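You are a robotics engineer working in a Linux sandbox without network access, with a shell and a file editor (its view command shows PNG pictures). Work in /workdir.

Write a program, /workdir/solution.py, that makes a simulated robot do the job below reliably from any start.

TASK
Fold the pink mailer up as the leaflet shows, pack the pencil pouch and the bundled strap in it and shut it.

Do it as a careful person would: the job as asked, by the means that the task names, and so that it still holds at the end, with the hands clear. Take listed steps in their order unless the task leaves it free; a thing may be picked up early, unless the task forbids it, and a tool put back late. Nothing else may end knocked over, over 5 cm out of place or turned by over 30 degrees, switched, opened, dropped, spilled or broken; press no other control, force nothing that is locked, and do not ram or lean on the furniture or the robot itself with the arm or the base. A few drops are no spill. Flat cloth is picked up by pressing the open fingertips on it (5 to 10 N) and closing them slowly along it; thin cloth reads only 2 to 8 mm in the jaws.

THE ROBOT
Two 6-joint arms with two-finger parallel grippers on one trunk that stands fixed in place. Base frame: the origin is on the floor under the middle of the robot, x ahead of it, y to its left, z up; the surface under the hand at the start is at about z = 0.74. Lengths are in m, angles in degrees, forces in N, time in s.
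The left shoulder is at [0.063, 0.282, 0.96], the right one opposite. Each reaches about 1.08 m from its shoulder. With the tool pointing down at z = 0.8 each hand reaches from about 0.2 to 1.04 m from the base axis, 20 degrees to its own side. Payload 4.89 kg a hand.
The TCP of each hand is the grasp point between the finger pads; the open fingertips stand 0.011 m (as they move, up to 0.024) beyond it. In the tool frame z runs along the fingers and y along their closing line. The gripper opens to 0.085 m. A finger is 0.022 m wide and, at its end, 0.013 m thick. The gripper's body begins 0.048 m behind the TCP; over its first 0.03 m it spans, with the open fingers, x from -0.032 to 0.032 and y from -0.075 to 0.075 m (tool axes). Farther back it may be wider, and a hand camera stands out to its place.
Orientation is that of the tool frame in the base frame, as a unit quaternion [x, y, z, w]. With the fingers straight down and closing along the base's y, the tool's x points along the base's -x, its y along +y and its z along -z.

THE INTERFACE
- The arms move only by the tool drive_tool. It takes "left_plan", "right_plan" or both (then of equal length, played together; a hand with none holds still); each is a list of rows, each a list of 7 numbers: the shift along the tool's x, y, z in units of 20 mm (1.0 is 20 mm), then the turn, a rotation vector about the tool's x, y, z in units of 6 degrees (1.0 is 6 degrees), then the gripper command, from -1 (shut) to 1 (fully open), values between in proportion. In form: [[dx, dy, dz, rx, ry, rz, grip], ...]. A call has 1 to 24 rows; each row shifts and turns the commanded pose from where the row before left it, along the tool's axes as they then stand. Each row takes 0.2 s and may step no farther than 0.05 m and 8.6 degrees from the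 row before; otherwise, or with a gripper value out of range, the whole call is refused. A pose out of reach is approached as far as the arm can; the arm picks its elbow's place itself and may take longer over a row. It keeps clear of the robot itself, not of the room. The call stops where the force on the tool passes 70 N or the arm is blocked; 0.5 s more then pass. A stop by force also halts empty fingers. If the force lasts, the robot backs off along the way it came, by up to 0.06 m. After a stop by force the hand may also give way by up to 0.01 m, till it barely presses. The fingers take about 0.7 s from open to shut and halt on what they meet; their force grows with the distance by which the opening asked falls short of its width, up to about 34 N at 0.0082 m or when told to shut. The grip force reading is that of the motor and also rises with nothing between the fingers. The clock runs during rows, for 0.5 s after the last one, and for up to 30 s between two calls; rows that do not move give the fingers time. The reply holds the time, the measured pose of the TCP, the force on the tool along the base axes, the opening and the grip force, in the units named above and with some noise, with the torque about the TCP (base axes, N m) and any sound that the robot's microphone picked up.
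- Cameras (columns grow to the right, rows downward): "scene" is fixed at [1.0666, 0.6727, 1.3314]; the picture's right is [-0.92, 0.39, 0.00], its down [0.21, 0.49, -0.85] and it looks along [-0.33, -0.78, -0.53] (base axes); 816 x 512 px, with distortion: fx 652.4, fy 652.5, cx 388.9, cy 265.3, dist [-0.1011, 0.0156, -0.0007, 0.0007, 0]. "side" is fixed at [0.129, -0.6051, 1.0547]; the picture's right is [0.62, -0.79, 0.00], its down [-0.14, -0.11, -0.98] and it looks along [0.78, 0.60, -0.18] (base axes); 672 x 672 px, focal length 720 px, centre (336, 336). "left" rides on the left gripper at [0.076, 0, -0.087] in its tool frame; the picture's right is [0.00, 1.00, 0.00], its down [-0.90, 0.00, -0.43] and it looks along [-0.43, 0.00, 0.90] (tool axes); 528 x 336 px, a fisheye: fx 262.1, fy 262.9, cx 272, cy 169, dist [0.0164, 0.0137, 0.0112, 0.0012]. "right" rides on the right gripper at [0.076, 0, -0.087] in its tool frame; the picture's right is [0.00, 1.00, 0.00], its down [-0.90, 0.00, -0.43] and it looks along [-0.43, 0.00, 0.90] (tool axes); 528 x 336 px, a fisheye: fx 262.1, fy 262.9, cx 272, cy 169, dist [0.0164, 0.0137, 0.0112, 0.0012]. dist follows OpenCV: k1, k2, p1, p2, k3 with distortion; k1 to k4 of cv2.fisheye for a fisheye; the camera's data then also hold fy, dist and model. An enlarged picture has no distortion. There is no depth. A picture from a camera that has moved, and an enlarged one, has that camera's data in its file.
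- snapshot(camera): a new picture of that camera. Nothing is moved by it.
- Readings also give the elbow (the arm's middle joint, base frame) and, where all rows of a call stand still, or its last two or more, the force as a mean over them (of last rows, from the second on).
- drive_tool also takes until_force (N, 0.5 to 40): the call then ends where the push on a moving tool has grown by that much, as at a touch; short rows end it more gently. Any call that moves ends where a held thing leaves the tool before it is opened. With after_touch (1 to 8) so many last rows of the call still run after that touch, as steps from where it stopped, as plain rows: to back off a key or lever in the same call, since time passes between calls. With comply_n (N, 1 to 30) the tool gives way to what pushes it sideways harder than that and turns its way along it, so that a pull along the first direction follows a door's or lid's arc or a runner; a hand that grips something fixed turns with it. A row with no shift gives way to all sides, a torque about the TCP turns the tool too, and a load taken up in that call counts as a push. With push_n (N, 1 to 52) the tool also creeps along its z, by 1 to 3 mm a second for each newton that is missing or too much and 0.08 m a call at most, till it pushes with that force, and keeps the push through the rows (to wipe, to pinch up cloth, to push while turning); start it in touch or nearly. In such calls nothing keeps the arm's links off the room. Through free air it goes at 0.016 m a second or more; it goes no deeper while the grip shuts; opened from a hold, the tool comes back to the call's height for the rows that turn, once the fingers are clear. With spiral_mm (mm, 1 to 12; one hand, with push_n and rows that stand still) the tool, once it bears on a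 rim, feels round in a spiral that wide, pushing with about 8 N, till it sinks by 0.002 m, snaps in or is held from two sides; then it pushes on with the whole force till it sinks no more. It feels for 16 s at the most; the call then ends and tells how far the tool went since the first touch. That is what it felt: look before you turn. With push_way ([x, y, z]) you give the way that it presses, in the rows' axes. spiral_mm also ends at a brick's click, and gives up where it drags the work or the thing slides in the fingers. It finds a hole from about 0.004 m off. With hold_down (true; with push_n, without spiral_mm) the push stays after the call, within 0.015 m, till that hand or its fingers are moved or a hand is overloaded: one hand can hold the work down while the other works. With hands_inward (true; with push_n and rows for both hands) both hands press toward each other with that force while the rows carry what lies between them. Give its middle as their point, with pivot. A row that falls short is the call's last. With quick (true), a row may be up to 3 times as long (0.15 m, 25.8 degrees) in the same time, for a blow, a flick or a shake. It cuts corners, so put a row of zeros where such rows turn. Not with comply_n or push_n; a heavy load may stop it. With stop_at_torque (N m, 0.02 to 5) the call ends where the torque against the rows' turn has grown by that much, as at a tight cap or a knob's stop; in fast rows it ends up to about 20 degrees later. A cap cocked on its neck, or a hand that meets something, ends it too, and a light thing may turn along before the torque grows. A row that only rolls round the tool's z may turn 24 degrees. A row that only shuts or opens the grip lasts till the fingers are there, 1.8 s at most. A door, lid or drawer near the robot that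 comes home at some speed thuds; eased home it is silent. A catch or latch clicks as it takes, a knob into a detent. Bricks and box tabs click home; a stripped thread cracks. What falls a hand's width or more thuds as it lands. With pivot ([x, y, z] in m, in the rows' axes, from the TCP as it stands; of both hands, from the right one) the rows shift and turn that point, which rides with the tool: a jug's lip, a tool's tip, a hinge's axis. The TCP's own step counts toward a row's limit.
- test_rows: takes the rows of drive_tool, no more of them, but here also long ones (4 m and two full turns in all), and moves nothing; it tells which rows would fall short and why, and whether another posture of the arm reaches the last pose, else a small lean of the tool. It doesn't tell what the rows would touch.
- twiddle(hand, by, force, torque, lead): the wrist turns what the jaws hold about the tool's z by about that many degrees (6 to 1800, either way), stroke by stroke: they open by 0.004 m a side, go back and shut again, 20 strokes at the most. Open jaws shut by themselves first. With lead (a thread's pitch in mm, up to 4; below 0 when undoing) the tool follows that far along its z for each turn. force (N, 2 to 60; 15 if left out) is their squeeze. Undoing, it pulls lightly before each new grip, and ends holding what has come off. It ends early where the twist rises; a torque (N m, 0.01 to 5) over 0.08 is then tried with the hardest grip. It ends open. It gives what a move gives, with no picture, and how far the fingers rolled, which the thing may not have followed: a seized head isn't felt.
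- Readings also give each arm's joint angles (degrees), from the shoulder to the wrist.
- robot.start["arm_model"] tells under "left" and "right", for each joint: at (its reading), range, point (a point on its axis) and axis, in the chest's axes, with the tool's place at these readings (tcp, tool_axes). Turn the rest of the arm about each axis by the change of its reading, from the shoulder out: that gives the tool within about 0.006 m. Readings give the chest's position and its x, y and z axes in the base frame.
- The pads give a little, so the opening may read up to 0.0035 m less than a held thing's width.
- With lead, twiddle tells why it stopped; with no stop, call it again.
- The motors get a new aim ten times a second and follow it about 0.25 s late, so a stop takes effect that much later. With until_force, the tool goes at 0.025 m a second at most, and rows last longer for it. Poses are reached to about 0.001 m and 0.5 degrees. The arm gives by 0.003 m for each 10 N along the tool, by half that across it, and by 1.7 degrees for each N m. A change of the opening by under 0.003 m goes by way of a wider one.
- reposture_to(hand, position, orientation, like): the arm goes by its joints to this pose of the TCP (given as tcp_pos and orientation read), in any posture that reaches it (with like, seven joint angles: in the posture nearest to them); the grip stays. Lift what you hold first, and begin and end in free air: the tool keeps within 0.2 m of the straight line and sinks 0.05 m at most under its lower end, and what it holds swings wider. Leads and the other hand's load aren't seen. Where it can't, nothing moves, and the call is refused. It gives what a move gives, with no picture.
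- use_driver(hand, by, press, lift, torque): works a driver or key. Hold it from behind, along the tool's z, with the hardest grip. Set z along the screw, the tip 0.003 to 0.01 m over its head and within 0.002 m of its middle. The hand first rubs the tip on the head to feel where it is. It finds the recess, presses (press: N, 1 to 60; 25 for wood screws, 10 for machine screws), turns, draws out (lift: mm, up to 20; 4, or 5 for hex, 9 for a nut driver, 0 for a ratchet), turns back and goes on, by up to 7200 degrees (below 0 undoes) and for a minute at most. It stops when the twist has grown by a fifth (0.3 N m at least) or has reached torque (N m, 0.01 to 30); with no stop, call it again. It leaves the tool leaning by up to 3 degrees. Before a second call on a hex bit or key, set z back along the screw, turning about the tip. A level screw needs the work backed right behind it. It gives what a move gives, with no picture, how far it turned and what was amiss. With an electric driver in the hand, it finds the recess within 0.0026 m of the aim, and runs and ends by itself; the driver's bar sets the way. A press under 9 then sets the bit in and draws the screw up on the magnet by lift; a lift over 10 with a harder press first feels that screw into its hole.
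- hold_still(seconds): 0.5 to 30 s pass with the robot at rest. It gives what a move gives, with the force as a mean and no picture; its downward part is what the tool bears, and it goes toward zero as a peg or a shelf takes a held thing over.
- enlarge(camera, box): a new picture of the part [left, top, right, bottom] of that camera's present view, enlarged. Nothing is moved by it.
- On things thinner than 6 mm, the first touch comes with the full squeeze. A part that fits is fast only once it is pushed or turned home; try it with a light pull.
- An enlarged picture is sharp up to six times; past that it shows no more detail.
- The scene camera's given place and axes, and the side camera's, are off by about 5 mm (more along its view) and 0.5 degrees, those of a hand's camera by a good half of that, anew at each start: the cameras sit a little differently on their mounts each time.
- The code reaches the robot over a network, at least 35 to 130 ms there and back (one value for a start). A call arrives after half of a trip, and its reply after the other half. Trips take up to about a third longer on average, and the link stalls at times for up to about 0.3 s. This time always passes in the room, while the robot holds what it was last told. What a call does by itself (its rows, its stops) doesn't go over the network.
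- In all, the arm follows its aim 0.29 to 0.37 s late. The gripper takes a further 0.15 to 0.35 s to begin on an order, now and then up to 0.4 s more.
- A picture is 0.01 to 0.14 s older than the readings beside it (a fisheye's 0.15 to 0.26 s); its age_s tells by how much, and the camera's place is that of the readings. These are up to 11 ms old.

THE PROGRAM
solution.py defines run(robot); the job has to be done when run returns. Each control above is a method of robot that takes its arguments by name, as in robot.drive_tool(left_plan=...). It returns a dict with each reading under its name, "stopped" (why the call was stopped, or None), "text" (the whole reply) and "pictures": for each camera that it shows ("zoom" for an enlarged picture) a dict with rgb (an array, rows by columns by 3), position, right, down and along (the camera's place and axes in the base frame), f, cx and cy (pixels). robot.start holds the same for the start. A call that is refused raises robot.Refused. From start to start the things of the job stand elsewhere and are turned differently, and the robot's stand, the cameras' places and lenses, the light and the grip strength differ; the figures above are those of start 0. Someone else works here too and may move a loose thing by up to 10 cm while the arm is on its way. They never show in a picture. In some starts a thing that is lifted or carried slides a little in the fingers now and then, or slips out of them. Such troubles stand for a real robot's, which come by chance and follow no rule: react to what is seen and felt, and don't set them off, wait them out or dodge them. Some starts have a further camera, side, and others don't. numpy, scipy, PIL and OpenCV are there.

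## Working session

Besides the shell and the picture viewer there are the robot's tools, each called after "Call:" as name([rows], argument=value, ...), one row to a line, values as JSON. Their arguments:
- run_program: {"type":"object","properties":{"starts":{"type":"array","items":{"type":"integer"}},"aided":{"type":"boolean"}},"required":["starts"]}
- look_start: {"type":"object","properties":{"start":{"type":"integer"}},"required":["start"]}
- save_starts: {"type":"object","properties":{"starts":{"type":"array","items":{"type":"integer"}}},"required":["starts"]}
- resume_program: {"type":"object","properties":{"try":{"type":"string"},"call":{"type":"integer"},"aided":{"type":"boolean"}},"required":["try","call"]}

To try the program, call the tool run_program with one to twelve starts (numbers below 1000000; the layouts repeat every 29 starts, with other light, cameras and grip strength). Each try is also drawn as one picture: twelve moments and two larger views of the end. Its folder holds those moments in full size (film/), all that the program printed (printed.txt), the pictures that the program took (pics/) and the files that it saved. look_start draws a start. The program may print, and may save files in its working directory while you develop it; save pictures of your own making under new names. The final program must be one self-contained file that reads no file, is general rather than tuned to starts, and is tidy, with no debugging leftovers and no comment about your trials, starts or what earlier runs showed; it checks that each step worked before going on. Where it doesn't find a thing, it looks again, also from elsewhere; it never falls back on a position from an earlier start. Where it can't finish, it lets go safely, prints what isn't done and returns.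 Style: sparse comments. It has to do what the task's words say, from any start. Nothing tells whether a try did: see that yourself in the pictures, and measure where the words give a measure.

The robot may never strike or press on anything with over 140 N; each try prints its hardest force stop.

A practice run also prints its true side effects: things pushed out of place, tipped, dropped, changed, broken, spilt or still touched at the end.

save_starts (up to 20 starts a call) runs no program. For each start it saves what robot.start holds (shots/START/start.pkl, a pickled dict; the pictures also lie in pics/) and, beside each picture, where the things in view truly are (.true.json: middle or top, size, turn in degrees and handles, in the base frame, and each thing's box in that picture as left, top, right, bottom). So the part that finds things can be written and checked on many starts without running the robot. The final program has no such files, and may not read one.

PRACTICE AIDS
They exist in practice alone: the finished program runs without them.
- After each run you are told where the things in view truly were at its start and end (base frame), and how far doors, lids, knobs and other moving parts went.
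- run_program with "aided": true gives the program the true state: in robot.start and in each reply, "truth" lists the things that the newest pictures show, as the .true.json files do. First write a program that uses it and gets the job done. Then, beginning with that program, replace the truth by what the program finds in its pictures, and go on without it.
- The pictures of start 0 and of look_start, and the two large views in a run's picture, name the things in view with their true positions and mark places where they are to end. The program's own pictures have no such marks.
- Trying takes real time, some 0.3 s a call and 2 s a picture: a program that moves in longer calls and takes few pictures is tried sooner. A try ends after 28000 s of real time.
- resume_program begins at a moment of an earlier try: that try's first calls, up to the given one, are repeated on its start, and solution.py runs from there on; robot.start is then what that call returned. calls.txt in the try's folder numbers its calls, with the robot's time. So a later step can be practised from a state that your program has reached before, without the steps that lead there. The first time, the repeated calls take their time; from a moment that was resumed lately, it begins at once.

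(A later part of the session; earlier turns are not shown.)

View /workdir/tmp/m.png

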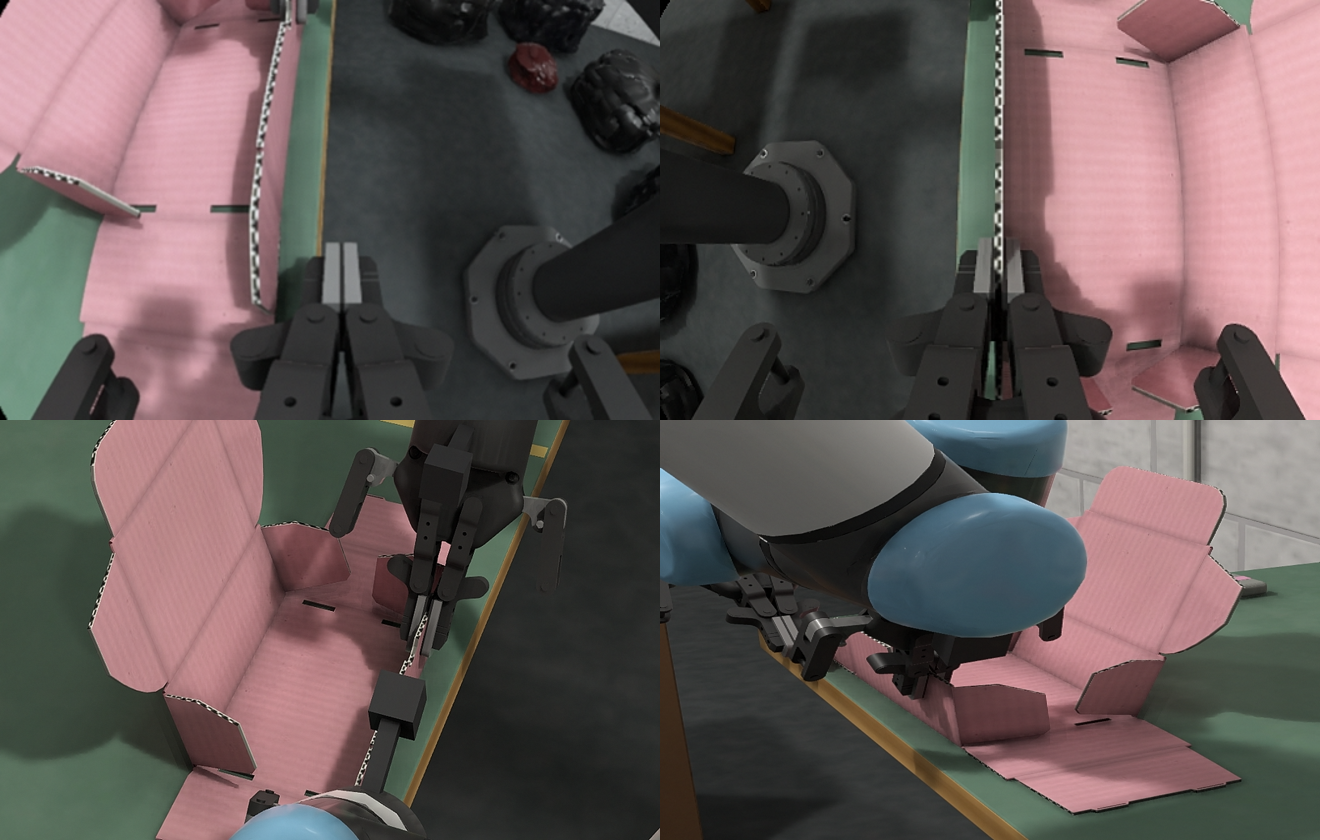

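```bash
cd /workdir; cat src/4_hands.py; cat src/5_job.py
```

```text
class Hands(Arms):
    """Moves and looks in the frame of the mailer."""

    def __init__(self, robot):
        super().__init__(robot)
        self.mailer = Mailer(Frame(0, 0, 0))
        self.mount = {hand: np.zeros(6) for hand in SIDE}

    def at(self, hand):
        return self.mailer.frame.into(self.aim[hand])

    def stands(self, hand):
        return self.mailer.frame.into(self.pose(hand))

    def reaches(self, hand, *poses):
        return self.linkage[hand].reaches(*map(self.mailer.frame.out, poses))

    def clearance(self, *poses):
        """The least distance between the hand and the mailer on the way through the poses."""
        rim, parts = self.mailer.rim()[0], vec(((0, 0, -5), (13, 62, 29)), ((0, 0, -65), (19, 75, 30)),
                                               ((21, 0, -102), (76, 18, 18)), ((0, 0, -150), (40, 40, 55)))
        stops = [(a.p + t * (b.p - a.p), (a, b)[round(t)].R) for a, b in zip(poses, poses[1:]) for t in np.linspace(0, 1, 8)]
        return min(np.linalg.norm((np.abs((rim - p) @ R - middle) - half).clip(0), axis=1).min()
                   for p, R in stops for middle, half in parts)

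    def both(self, paths, slack=20, **options):
        paths = {hand: [self.mailer.frame.out(pose) for pose in path] for hand, path in paths.items()}
        for _ in range(4):
            stopped = self.move(paths, **options)
            if 'left the tool' not in str(stopped) or 'push_n' in options:
                break
            hand, path = next(iter(paths.items()))
            done = min(np.argmin([np.linalg.norm(pose.p - self.aim[hand].p) for pose in path]) + 1, len(path) - 1)
            paths = {hand: path[done:] for hand, path in paths.items()}
        if 'until_force' in options or 'push_n' in options:
            return stopped
        for hand, path in paths.items():
            if stopped or np.linalg.norm(self.pose(hand).p - path[-1].p) > slack:
                raise Trouble('the %s hand did not get to its place' % hand)

    def go(self, hand, *path, **options):
        return self.both({hand: path}, **options)

    def grip(self, hand, gap):
        self.go(hand, self.at(hand).jaws(gap))

    def push(self, hand, newtons, way, *path, **options):
        """Pushes that way along the path, or on the spot, and goes on pushing."""
        way = [float(v) for v in self.at(hand).R.T @ way]
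        self.go(hand, *(path or [self.at(hand)] * 5), push_n=newtons, push_way=way, hold_down=True, **options)

    def lift(self, hand, by):
        self.rebase(hand)
        self.go(hand, self.at(hand).shifted(UP * by))

    def route(self, hand, goal, height):
        """The way to above the goal, with the fingertips at least so high."""
        frame, start = self.mailer.frame, self.at(hand).raised(height)
        return [start] + [frame.into(pose) for pose in self.across(hand, frame.out(start), frame.out(goal.raised(height)))]

    def travel(self, goals, height, *then):
        routes = {hand: self.route(hand, goal, height) + list(then) for hand, goal in goals.items()}
        longest = max(map(len, routes.values()))
        self.both({hand: route + route[-1:] * (longest - len(route)) for hand, route in routes.items()})

    def approach(self, hand, pose, by, height):
        """Comes to the pose along the fingers."""
        self.travel({hand: pose.back(by)}, height, pose.back(by))
        if self.go(hand, pose, until_force=8) and np.linalg.norm(self.stands(hand).p - pose.p) > 7:
            raise Trouble('the %s hand has met something' % hand)

    def resisted(self, hand, newtons):
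        return np.linalg.norm(self.force(hand)) > newtons

    def pin(self, hand, pose, newtons, height):
        self.travel({hand: pose}, height, pose.shifted(8 * UP))
        if not self.go(hand, pose.shifted(-6 * UP), until_force=3, step=3):
            raise Trouble('the %s hand found nothing to hold down' % hand)
        self.push(hand, newtons, -UP)

    def pinch(self, hand, pose, thickness):
        self.go(hand, pose, step=3)
        self.go(hand, pose)
        self.feel(hand, thickness)

    def feel(self, hand, thickness):
        if not thickness - 2.2 - .04 * thickness < self.gap(hand) < thickness + 4:
            raise Trouble('the %s hand does not hold what it should' % hand)

    def release(self, hand, gap, by):
        self.grip(hand, gap)
        self.go(hand, self.at(hand).back(by))

    def stand_by(self, *hands, nearer=0, height=150):
        """The hands go to their own sides, from where their cameras see the mailer."""
        self.travel({hand: Pose.of_tip(vec(SIDE[hand] * (220 - nearer), -30 - nearer, 170), from_side(hand, 50))
                     for hand in hands}, height)

    def let_go(self):
        """Each hand puts down what it carries, opens a little, draws back and rises."""
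        for hand in sorted(SIDE, key=lambda hand: -self.pose(hand).p[2]):
            if self.gap(hand) > max(30, self.aim[hand].gap + 8) and not self.resisted(hand, 4):
                self.move({hand: [self.aim[hand].shifted(UP * (BENCH - self.aim[hand].tip()[2]))]}, until_force=4)
            self.rebase(hand, min(FULL, self.gap(hand) + 25))
            here = self.aim[hand]
            clear = here.back(60 if here.tip()[2] < BENCH + 230 else 0)
            for pose in here, clear, clear.raised(BENCH + 250):
                self.move({hand: [pose]})

    def look(self, *hands):
        self.wait()
        return [Picture(self.robot.snapshot(camera=hand)['pictures'][hand], self.mount[hand]) for hand in hands]

    def expect(self, angles):
        self.mailer = self.mailer.folded(angles)

    def recognise(self, pictures, unsure):
        """Brings the mailer's place and folds up to date, if the pictures show it."""
        wanted = [crease for name in unsure for crease in creases(name)]
        doubt = {name: 12 if name in wanted else 3 for name, angle in self.mailer.angle.items() if angle or name in wanted}
        for wide in False, True:
            mailer, frame = self.mailer, self.mailer.frame
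            if wide:
                mailer = locate(mailer, pictures, (*frame.o[:2], frame.yaw), (130, 130, 50))
            mailer, share = fit(mailer, pictures, doubt)
            for name in unsure:
                mailer = refold(mailer, pictures, name)
            if unsure:
                mailer, share = fit(mailer, pictures, doubt)
            if share > .6:
                self.mailer = Mailer(mailer.frame, self.mailer.angle).folded({name: mailer.angle[name] for name in wanted})
                return True
        return False

    def watch(self, hands, *unsure):
        """Looks at the mailer with the cameras of these hands, where they are."""
        if not any(self.recognise(self.look(*hands), unsure) for _ in range(2)):
            raise Trouble('the mailer is not to be seen')

    def inspect(self, hands, *unsure):
        """Looks at the mailer with free hands, if need be from several places."""
        for nearer in 0, 60, -50:
            self.stand_by(*hands, nearer=nearer)
            if self.recognise(self.look(*hands), unsure):
                return
        raise Trouble('the mailer is not to be seen')

    def require(self, name, least):
        if self.mailer.angle[name] < least:
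            raise Trouble('the %s panel is folded by only %.0f degrees' % (name, self.mailer.angle[name]))


class Job(Hands):
    def __init__(self, robot):
        super().__init__(robot)
        self.items = [Item('pencil pouch', (125, 50, 18), GREY, STRIPE, (125, 12)),
                      Item('bundled strap', (110, 36, 16), BLUE, TAN, (42, 36))]
        self.bench = self.carrier = self.closer = None

    def steps(self):
        """Each step with the creases that are in doubt if it fails."""
        pouch, strap = self.items
        return [('finding the things', self.survey, []),
                ('raising the front wall', self.raise_front, ['front']),
                ('drawing the blank near', self.carry, ['front']),
                ('raising the back wall', self.raise_back, ['back', 'front', 'lid']),
                ('folding the right ears', self.right_ears, ['back', 'front']),
                ('folding the left ears', lambda: self.fold_ears('left'), ['back', 'front']),
                ('folding the right wall', self.first_side, ['right', 'back', 'front']),
                ('folding the left wall', self.second_side, ['left']),
                ('packing the pouch', lambda: self.pack(pouch, CARD), ['lid']),
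                ('packing the strap', lambda: self.pack(strap, CARD + pouch.height), ['lid']),
                ('folding the tuck flap and one wing', self.first_flaps, ['lid', 'tuck']),
                ('folding the other wing and shutting the lid', self.close, ['lid', 'tuck'])]

    def overview(self, x, apart):
        self.travel({hand: self.mailer.frame.into(Pose.of_tip(vec(x, -k * apart, BENCH + 360), tool(-90 * k)))
                     for hand, k in SIDE.items()}, 360)
        return self.look(*SIDE)

    def survey(self):
        """Finds the blank, the bench and the items, and learns from the blank how the cameras sit on the hands."""
        for x, apart in (720, 230), (640, 300), (780, 180):
            pictures = self.overview(x, apart)
            mailer, share = fit(locate(self.mailer, pictures, (680, 0, -80), (230, 330, 100)), pictures, {})
            if share > .3:
                break
        else:
            raise Trouble('the blank is not to be seen')
        x, y, _ = mailer.frame.o
        self.travel({hand: self.mailer.frame.into(Pose.of_tip(vec(x - 50, y / 2 - k * 170, BENCH + 300), tool(180, 0, 10)))
                     for hand, k in SIDE.items()}, 300)
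        pictures += self.look(*SIDE)
        self.mailer, share = fit(mailer, pictures, {}, list(self.mount.values()))
        self.bench = find_bench(pictures, self.mailer)
        if share < .6 or self.bench is None:
            raise Trouble('the blank is not seen clearly')
        for item in self.items:
            item.frame = item.find(pictures[:2], self.bench.out(vec(300, 260, 0)), 380)

    def front_wall(self, angle, out, aside):
        return self.mailer.folded({'front': angle}).point('front', out, aside)

    def worker(self):
        """The hand that lifts the front wall, and where the other holds the base down."""
        for hand in ('right', 'left') if self.mailer.frame.yaw > -95 else ('left', 'right'):
            k = SIDE[hand]
            pin = Pose.of_paddle(vec(-10 * k, 40, CARD), tool(90 + 45 * k, 90 + 45 * k, 33), -UP)
            if self.reaches(OTHER[hand], pin.raised(120), pin) and self.reaches(hand, self.upright_pinch(hand)):
                return hand, pin
        raise Trouble('the blank is out of reach')

    @staticmethod
    def upright_pinch(hand):
        return Pose.of_tip(vec(35 * SIDE[hand], -54, 32), tool(OUTWARD[hand]))

    def raise_front(self):
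        """The inner face of an open finger presses on the wall's edge, lifts it by friction and sweeps it over."""
        hand, pin = self.worker()
        aside, R = 35 * SIDE[hand], tool(OUTWARD[hand], 270, 4)

        def finger(point, gap=FULL):
            return Pose.of_finger(point, R, gap, -BACK)

        def sweep(angle):
            if angle > 90:
                return finger(self.front_wall(angle, 45, aside), 30)
            return finger(self.front_wall(angle, 58.8, aside) - 14 * UP, np.interp(angle, (55, 90), (60, 30)))

        start = finger(vec(aside, -119, -1.5))
        self.travel({hand: start.shifted(-60 * BACK)}, 170)
        self.pin(OTHER[hand], pin, 30, 170)
        self.watch([hand], 'front')
        if np.linalg.norm(self.stands(OTHER[hand]).p - pin.p) > 15:
            raise Trouble('the blank has moved')
        for _ in range(6):
            angle = self.mailer.angle['front']
            newtons, by = (12, 25) if angle < 3 else (10, 40)
            self.go(hand, start.shifted(8 * UP))
            self.go(hand, start, step=3)
            self.push(hand, newtons, BACK)
            arc = [self.front_wall(angle + a, 58.8, 0) - self.front_wall(angle, 58.8, 0) for a in range(5, by + 1, 5)]
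            self.push(hand, newtons, BACK, *map(self.at(hand).shifted, arc), step=3)
            self.expect({'front': angle + by})
            self.watch(SIDE, 'front')
            self.rebase(hand)
            if self.mailer.angle['front'] > 38:
                break
            self.go(hand, self.at(hand).shifted(vec(0, -14, -8)))
            self.expect({'front': max(0, self.mailer.angle['front'] * .6 - 6)})
        self.require('front', 38)
        self.go(hand, *map(sweep, (60, 70, 80, 90, 100, 110, 120, 130, 137, 143, 130, 115, 100, 90)), step=8)
        self.go(hand, self.upright_pinch(hand).jaws(60))
        self.lift(OTHER[hand], 30)
        self.expect({'front': 72})
        self.inspect([OTHER[hand]], 'front')
        self.require('front', 55)
        self.carrier = hand

    def work_place(self):
        """Near the front edge of the bench, clear of the items and as squarely before the robot as can be."""
        def merit(frame):
            spots = [frame.into(item.frame.out(item.length / 2 * k * ACROSS))
                     for item in self.items if item.frame for k in (-1, 0, 1)]
            return min([np.linalg.norm(rim - spot, axis=1).min() for spot in spots] + [65]) - .2 * abs(frame.o[1])

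        rim, yaw = self.mailer.rim()[0], np.clip(self.bench.yaw, -106, -74)
        depth = 80 + 75 * abs(np.sin(np.radians(yaw - self.bench.yaw)))
        return max((Frame(*self.bench.out(vec(x, depth, 0))[:2], yaw) for x in range(220, 291, 10)), key=merit)

    def grasp_front(self, hand):
        pinch = self.upright_pinch(hand)
        if np.linalg.norm(self.stands(hand).tip() - pinch.tip()) > 15:
            self.approach(hand, pinch.jaws(60), 60, 150)
        self.go(hand, pinch.jaws(30))
        self.pinch(hand, pinch, CARD)
        self.expect({'front': 90})

    def carry(self):
        hand, goal = self.carrier, self.work_place()
        self.grasp_front(hand)
        grasp = self.at(hand)
        tilted = grasp.turned(vec(0, 270, 0), ACROSS, -14)
        self.go(hand, tilted, step=10, swing=4)
        beside = self.at(OTHER[hand])
        self.mailer = Mailer(goal, self.mailer.angle)
        self.both({hand: [tilted], OTHER[hand]: [beside]}, step=15, swing=3)
        self.go(hand, grasp, step=10)
        self.inspect([OTHER[hand]], 'front')
        if self.mailer.frame.apart(goal) > 30:
            raise Trouble('the blank has not come along')

    def raise_back(self):
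        """One hand tips the blank, the other gets under the lid and swings it over with the back wall."""
        holder, hand = self.carrier, OTHER[self.carrier]
        k = SIDE[holder]

        def swing(angle):
            bent = self.mailer.folded({'back': angle, 'lid': 0})
            point = bent.point('back', 187, -60 * k, -10) - 14 * UP * np.cos(np.radians(min(angle, 90)))
            return Pose.of_tip(point, from_side(hand, 52))
< truncated lines 305-409 >
...(np.radians(slope)), 0, np.cos(np.radians(slope)))
            R = tool(OUTWARD[holder] + k * spin, OUTWARD[hand], lean)
            return Pose.of_paddle(vec(k * x, -2, z) - normal * CARD / 2, R, normal)

        def rising(angle, lean, spin=0, out=83):
            return paddle(90.7 + out * np.cos(np.radians(angle)), 1.5 + out * np.sin(np.radians(angle)), angle, lean, spin)

        def laying(angle, lean):
            top, inner = np.radians([min(angle, 90), angle])
            x, z = 90.7 - 6.9 * np.sin(top) - 40 * np.sin(inner), 60.6 + 6.9 * np.cos(top) + 40 * np.cos(inner)
            return paddle(x, z, 90 + angle, lean, 90)

        grasp, beside = self.at(holder), rising(15, 55).shifted(50 * k * ACROSS)
        self.go(holder, grasp.turned(-k * pivot * ACROSS, BACK, -k * tip), step=5)
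        self.travel({hand: beside}, 90, beside, rising(15, 55))
        self.both({holder: [grasp], hand: [rising(26, 55)]}, step=6)
        self.go(hand, rising(35, 55), rising(45, 55), rising(55, 52), rising(65, 46, 20), rising(75, 40, 45),
                rising(85, 34, 70), rising(92, 30, 90, 90), step=12)
        self.go(hand, laying(20, 28), laying(40, 22), laying(60, 12), laying(80, 0), laying(95, -10), step=8)

    def roll_side(self, hand):
        """The jaws open over the wall, close on it and, with the palm on its top, bring the tabs into their slots."""
        k = SIDE[hand]

        def inner_finger(x, z, lean, gap):
            return Pose.of_finger(vec(k * x, -2, z), tool(270, OUTWARD[hand], lean), gap, -k * ACROSS)

        def astride(x, z, gap, lean=42, y=26):
            return Pose.of_tip(vec(k * x, y, z), from_front(lean), gap)

        self.go(hand, *(inner_finger(44, 59, -12, gap) for gap in (0, 8, 16, 24, 32, 40, 48, 56, 62)))
        self.go(hand, *(inner_finger(*at) for at in ((44, 48, -5, 55), (48, 38, 0, 46), (51, 26, 0, 43), (54, 15, 0, 39),
                                                     (63, 15, 0, 30), (70, 16, 0, 23), (76, 18, 0, 17))), step=10)
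        self.expect({hand + ' outer': 90, hand + ' top': 80, hand + ' inner': 95,
                     hand + ' front ear': 90, hand + ' back ear': 90})
        self.go(hand, astride(85, 24, 17, 20, 10), astride(86, 26, 17))
        self.heard = ''
        for z in 11, 7, 3, 7, 16, 7:
            self.go(hand, astride(86, z, 17), step=4)
            self.go(hand, astride(87.5, z, 6))
            self.go(hand, astride(87.5, z, 13))
            if 'click' in self.heard:
                break
        self.push(hand, 32 if 'click' in self.heard else 45, -UP, *[self.at(hand)] * 8)
        self.rebase(hand)
        self.go(hand, astride(87.5, 24, 13))
        self.grip(hand, 40)
        self.lift(hand, 80)
        self.expect(dict(zip(creases(hand), LATCHED)))

    def first_side(self):
        if not 1 < self.gap('right') < 7:
            self.hold_front('right')
        self.nudge_back('left')
        self.clasp_ears('left')
        self.raise_side('right', 215, 8)
        self.roll_side('right')
        self.release('left', 50, 60)
        self.expect({'left front ear': 73, 'left back ear': 71})
        self.inspect(SIDE, 'right', 'back')
        self.require('right outer', 80)

    def second_side(self):
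        self.hold_front('right')
        self.raise_side('left', 92, 12)
        self.roll_side('left')
        self.release('right', 50, 60)
        self.inspect(SIDE, 'left', 'back', 'lid')
        self.require('left outer', 80)

    def sight(self, item):
        """Finds the item on the bench, looking from several places if need be."""
        for x, apart in (720, 230), (800, 180), (620, 300):
            item.frame = item.find(self.overview(x, apart), self.bench.out(vec(320, 260, 0)), 420)
            if item.frame:
                return self.stand_by(*SIDE)
        raise Trouble('the %s is not to be seen' % item.name)

    def passage(self, item, hand, azimuth, lean):
        """The grasp across the item with the camera that way, and the way round the lid to the front of the mailer."""
        k, middle = SIDE[hand], self.mailer.frame.into(item.frame.o)
        middle[2] = 4 + 11 * np.sin(np.radians(lean))
        grasp, R = Pose.of_tip(middle, tool(azimuth, azimuth, lean), item.width), tool(OUTWARD[hand], OUTWARD[hand], lean)
        behind, beside = (Pose.of_tip(vec(200 * k, y, 45), R, item.width) for y in (np.clip(middle[1], -25, 215), -25))
        frame = self.mailer.frame
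        turning = [frame.into(pose) for pose in self.across(hand, frame.out(grasp.raised(45)), frame.out(behind))]
        return [grasp, grasp.raised(45), *turning, beside, beside.raised(85)]

    def plan(self, item):
        """The hand, camera azimuth and lean with which the item can be taken, or None."""
        frame = self.mailer.frame
        hand = 'left' if frame.into(item.frame.o)[0] < 0 else 'right'
        ends = sorted((item.frame.yaw + by for by in (0, 180)), key=lambda end: heading(end) @ self.bench.R[:, 1])
        for lean in 0, 12, 22:
            for end in ends[:1 if lean else 2]:
                try:
                    path = self.passage(item, hand, end - frame.yaw, lean)
                except Trouble:
                    continue
                if self.reaches(hand, path[0].back(90), *path) and self.clearance(path[0].back(90), *path) > 8:
                    return hand, end - frame.yaw, lean
        return None

    def draw_near(self, item):
        """The shut fingers press on the item and slide it toward a free spot beside the lid."""
        middle = self.mailer.frame.into(item.frame.o) * (1, 1, 0)
        hand = 'left' if middle[0] < 0 else 'right'
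        way = vec(205 * SIDE[hand], 170, 0) - middle
        way *= min(1, 110 / np.linalg.norm(way))
        azimuth = 270 + 25 * SIDE[hand]
        press = Pose.of_paddle(middle + item.height * UP, tool(azimuth, azimuth, 28), -UP)
        if self.clearance(press.raised(120), press, press.shifted(way)) < 5:
            press = Pose.of_tip(middle + item.height * UP, tool(OUTWARD[hand]))
        self.fetch(hand, press.raised(100))
        self.pin(hand, press, 8, 100)
        self.push(hand, 8, -UP, self.at(hand).shifted(way), step=6)
        self.lift(hand, 100)
        self.spot(item, hand)

    def fetch(self, hand, pose):
        """Goes to a pose behind the mailer, round the lid."""
        if self.stands(hand).tip()[1] < 100 < pose.tip()[1]:
            self.travel({hand: Pose.of_tip(vec(240 * SIDE[hand], 150, 130), tool(OUTWARD[hand]))}, 130)
        self.travel({hand: pose}, pose.tip()[2])

    def spot(self, item, hand):
        """Looks at the item from close by. Tells whether it is still where it was."""
        before, item.frame = item.frame, item.find(self.look(hand), item.frame.o, 130)
        if item.frame is None:
            self.sight(item)
            return False
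        return np.linalg.norm((item.frame.o - before.o)[:2]) < 8 and abs(item.frame.R[:, 0] @ before.R[:, 1]) < .12

    def pick(self, item):
        if item.frame is None:
            self.sight(item)
        for _ in range(8):
            plan = self.plan(item)
            if plan is None:
                self.draw_near(item)
                continue
            hand, azimuth, lean = plan
            self.fetch(hand, self.passage(item, *plan)[0].jaws(FULL).back(90))
            if self.spot(item, hand):
                break
        else:
            raise Trouble('the %s cannot be taken' % item.name)
        azimuth += (item.frame.yaw - self.mailer.frame.yaw - azimuth + 90) % 180 - 90
        grasp, *path = self.passage(item, hand, azimuth, lean)
        around = grasp.jaws(item.width + 24)
        self.go(hand, around.back(60), around.back(28))
        if self.go(hand, around, step=5, until_force=8):
            raise Trouble('a finger has met the %s' % item.name)
        self.pinch(hand, grasp.jaws(item.width - 12), item.width)
        item.frame = None
        self.go(hand, *(pose.jaws(item.width - 12) for pose in path), step=20, swing=6)
        self.feel(hand, item.width)
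        self.look(hand)
        return hand, lean

    def pack(self, item, floor):
        hand, lean = self.pick(item)
        angle = np.radians(lean)
        low = 70 - 43 * np.cos(angle) + 13 * np.sin(angle)
        y = min(0, self.mailer.point('lid', 35, 0, CARD / 2)[1] - 66)
        R = turn(ACROSS, 8) @ tool(OUTWARD[hand], OUTWARD[hand], lean)
        over, near, inside = (Pose.of_tip(vec(0, *at), R, item.width).jaws(item.width - 12)
                              for at in ((y - 8, 85), (y, low + 12), (y, low)))
        self.go(hand, over, step=20)
        self.feel(hand, item.width)
        self.go(hand, near, step=12)
        self.go(hand, inside, step=3, until_force=4)
        self.grip(hand, item.width + 7)
        self.go(hand, self.at(hand).shifted(vec(0, -10, 70)), over.shifted(vec(0, -10, 30)).jaws(FULL))
        pictures = self.look(hand)
        self.go(hand, self.at(hand).shifted(200 * SIDE[hand] * ACROSS))
        self.inspect(SIDE)
        lying = item.find(pictures, self.mailer.frame.o, 50, BENCH + floor, PINK)
        if lying is None:
            raise Trouble('the %s is not in the mailer' % item.name)

    def lid(self, slope=None):
        """The mailer with its lid at that slope from flat open, and the turn from an upright lid to that."""
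        back = self.mailer.angle['back']
        slope = back + self.mailer.angle['lid'] if slope is None else slope
        return self.mailer.folded({'lid': slope - back}), turn(ACROSS, slope - 90)

    def fold_tuck(self, hand):
        k, (mailer, tilt) = SIDE[hand], self.lid()

        def sweep(angle):
            return mailer.pushing('tuck', angle, 42, 10 * k, tilt @ from_side(hand, 20))

        behind = sweep(0).shifted(20 * tilt @ BACK)
        self.travel({hand: behind}, 250, behind)
        self.go(hand, *map(sweep, (*range(0, 106, 15), 117)), step=10)
        self.go(hand, sweep(100), sweep(80), sweep(62), sweep(62).back(50))
        self.expect({'tuck': 60})

    def fold_wing(self, hand):
        k, (mailer, tilt) = SIDE[hand], self.lid()

        def sweep(angle):
            R = tilt @ turn(UP, -k * np.interp(angle, (90, 150), (0, 30))) @ from_side(hand, 60)
            return mailer.pushing(hand + ' wing', angle, 38, 165.6, R)

        self.approach(hand, sweep(0).shifted(20 * tilt @ BACK), 60, 200)
        self.go(hand, *map(sweep, (*range(0, 151, 15), 160, 170, 174)), step=10)
        self.go(hand, sweep(140), sweep(120), sweep(100), sweep(80), sweep(80).back(60))
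        self.expect({hand + ' wing': 90})

    def first_flaps(self):
        holder = self.nearer_hand()
        hand, (mailer, tilt) = OTHER[holder], self.lid()
        pinch = Pose.of_tip(mailer.point('lid', 65, 60 * SIDE[holder], 0), tilt @ from_side(holder, 60))
        self.approach(holder, pinch.jaws(60), 110, 150)
        self.pinch(holder, pinch, CARD)
        self.inspect([hand])
        self.fold_tuck(hand)
        self.fold_wing(hand)
        self.release(holder, 60, 110)
        self.inspect(SIDE, 'tuck', hand + ' wing')
        self.require('tuck', 45)
        self.require(hand + ' wing', 75)
        self.closer = holder

    def nearer_hand(self):
        return 'left' if self.mailer.frame.o[1] > -45 else 'right'

    def close(self):
        hand, holder = self.closer, OTHER[self.closer]
        pinch = Pose.of_tip(vec(87.4 * SIDE[holder], -8, 43), from_front(42))
        self.approach(holder, pinch.jaws(28), 70, 120)
        self.pinch(holder, pinch, 10)
        self.go(holder, pinch.turned(pinch.tip() * (1, 1, 0), BACK, 1.5 * SIDE[holder]))
        self.inspect([hand], 'back')
        self.fold_wing(hand)
        self.inspect([hand], hand + ' wing', 'lid')
        self.require(hand + ' wing', 75)
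        self.shut(hand)

    def shut(self, hand):
        """The jaws take the ridge of lid and tuck flap between them, steer the flap in and press the lid home."""
        holder, aside = OTHER[hand], 22 * SIDE[hand]

        def on_lid(slope, out, lean, gap=FULL):
            return Pose.of_finger(self.lid(slope)[0].point('lid', out, aside), tool(OUTWARD[hand], 270, lean), gap, BACK)

        def astride(slope, tuck, lean, gap=42):
            mailer = self.lid(slope)[0].folded({'tuck': tuck})
            lid, flap = ([mailer.point(name, out, aside) for out in (0, 1)] for name in ('lid', 'tuck'))
            span = flap[0] - lid[0] + gap * turn(ACROSS, lean) @ BACK
            return on_lid(slope, np.linalg.solve(np.c_[lid[1] - lid[0], flap[0] - flap[1]][1:], span[1:])[0], lean, gap)

        def steer(*stations, step=8):
            self.go(hand, *(astride(*at) for at in stations), step=step)
            if self.gap(hand) > 47 or self.resisted(hand, 9):
                raise Trouble('a flap catches on a wall')

        slope = self.mailer.angle['back'] + self.mailer.angle['lid']
        catch = astride(slope, 108, slope - 90)
        self.approach(hand, catch.back(30).shifted(5 * BACK), 40, 240)
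        self.go(hand, catch, step=5)
        steer((92, 108, 0), (100, 108, 2), (110, 108, 5), (122, 108, 8))
        self.release(holder, 28, 90)
        self.go(holder, self.at(holder).shifted(120 * SIDE[holder] * ACROSS))
        steer((132, 108, 10), (142, 108, 13))
        steer((150, 107, 15), (158, 105, 16), step=5)
        self.go(hand, on_lid(159, 70, 12, 55), on_lid(160, 70, 10))
        self.go(hand, on_lid(168, 70, 5), on_lid(175, 70, 0), on_lid(180, 70, 0), on_lid(185, 70, 0), step=5)
        self.lift(hand, 90)
        self.expect({'back': 89, 'lid': 90, 'tuck': 90, 'left wing': 90, 'right wing': 90})
        self.press_home(hand)

    def press_home(self, hand):
        """The shut fingers press on the lid and draw it forward, which sets the tuck flap hard against the front wall."""
        self.pin(hand, Pose.of_tip(vec(0, -22, 59), tool(OUTWARD[hand])), 12, 110)
        self.push(hand, 14, -UP, self.at(hand).shifted(-8 * BACK), step=2)
        self.rebase(hand)
        self.go(hand, self.at(hand).shifted(14 * UP), step=3)
        self.lift(hand, 70)
        self.inspect(SIDE, 'lid')
        self.require('lid', 176 - self.mailer.angle['back'])

    def attempt(self, step, unsure):
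        for tries_left in 2, 1, 0:
            try:
                return step()
            except Trouble:
                self.let_go()
                if not tries_left:
                    raise
                if self.bench:
                    self.stand_by(*SIDE, height=250)
                    self.inspect(SIDE, *unsure)


def run(robot):
    job = Job(robot)
    steps = job.steps()
    for done, (_, step, unsure) in enumerate(steps):
        try:
            job.attempt(step, unsure)
        except (Trouble, robot.Refused) as trouble:
            job.let_go()
            print('Stopped, as %s. Not done: %s.' % (trouble, ', '.join(name for name, *_ in steps[done:])))
            return
    print('The mailer is folded, packed and shut.')
```

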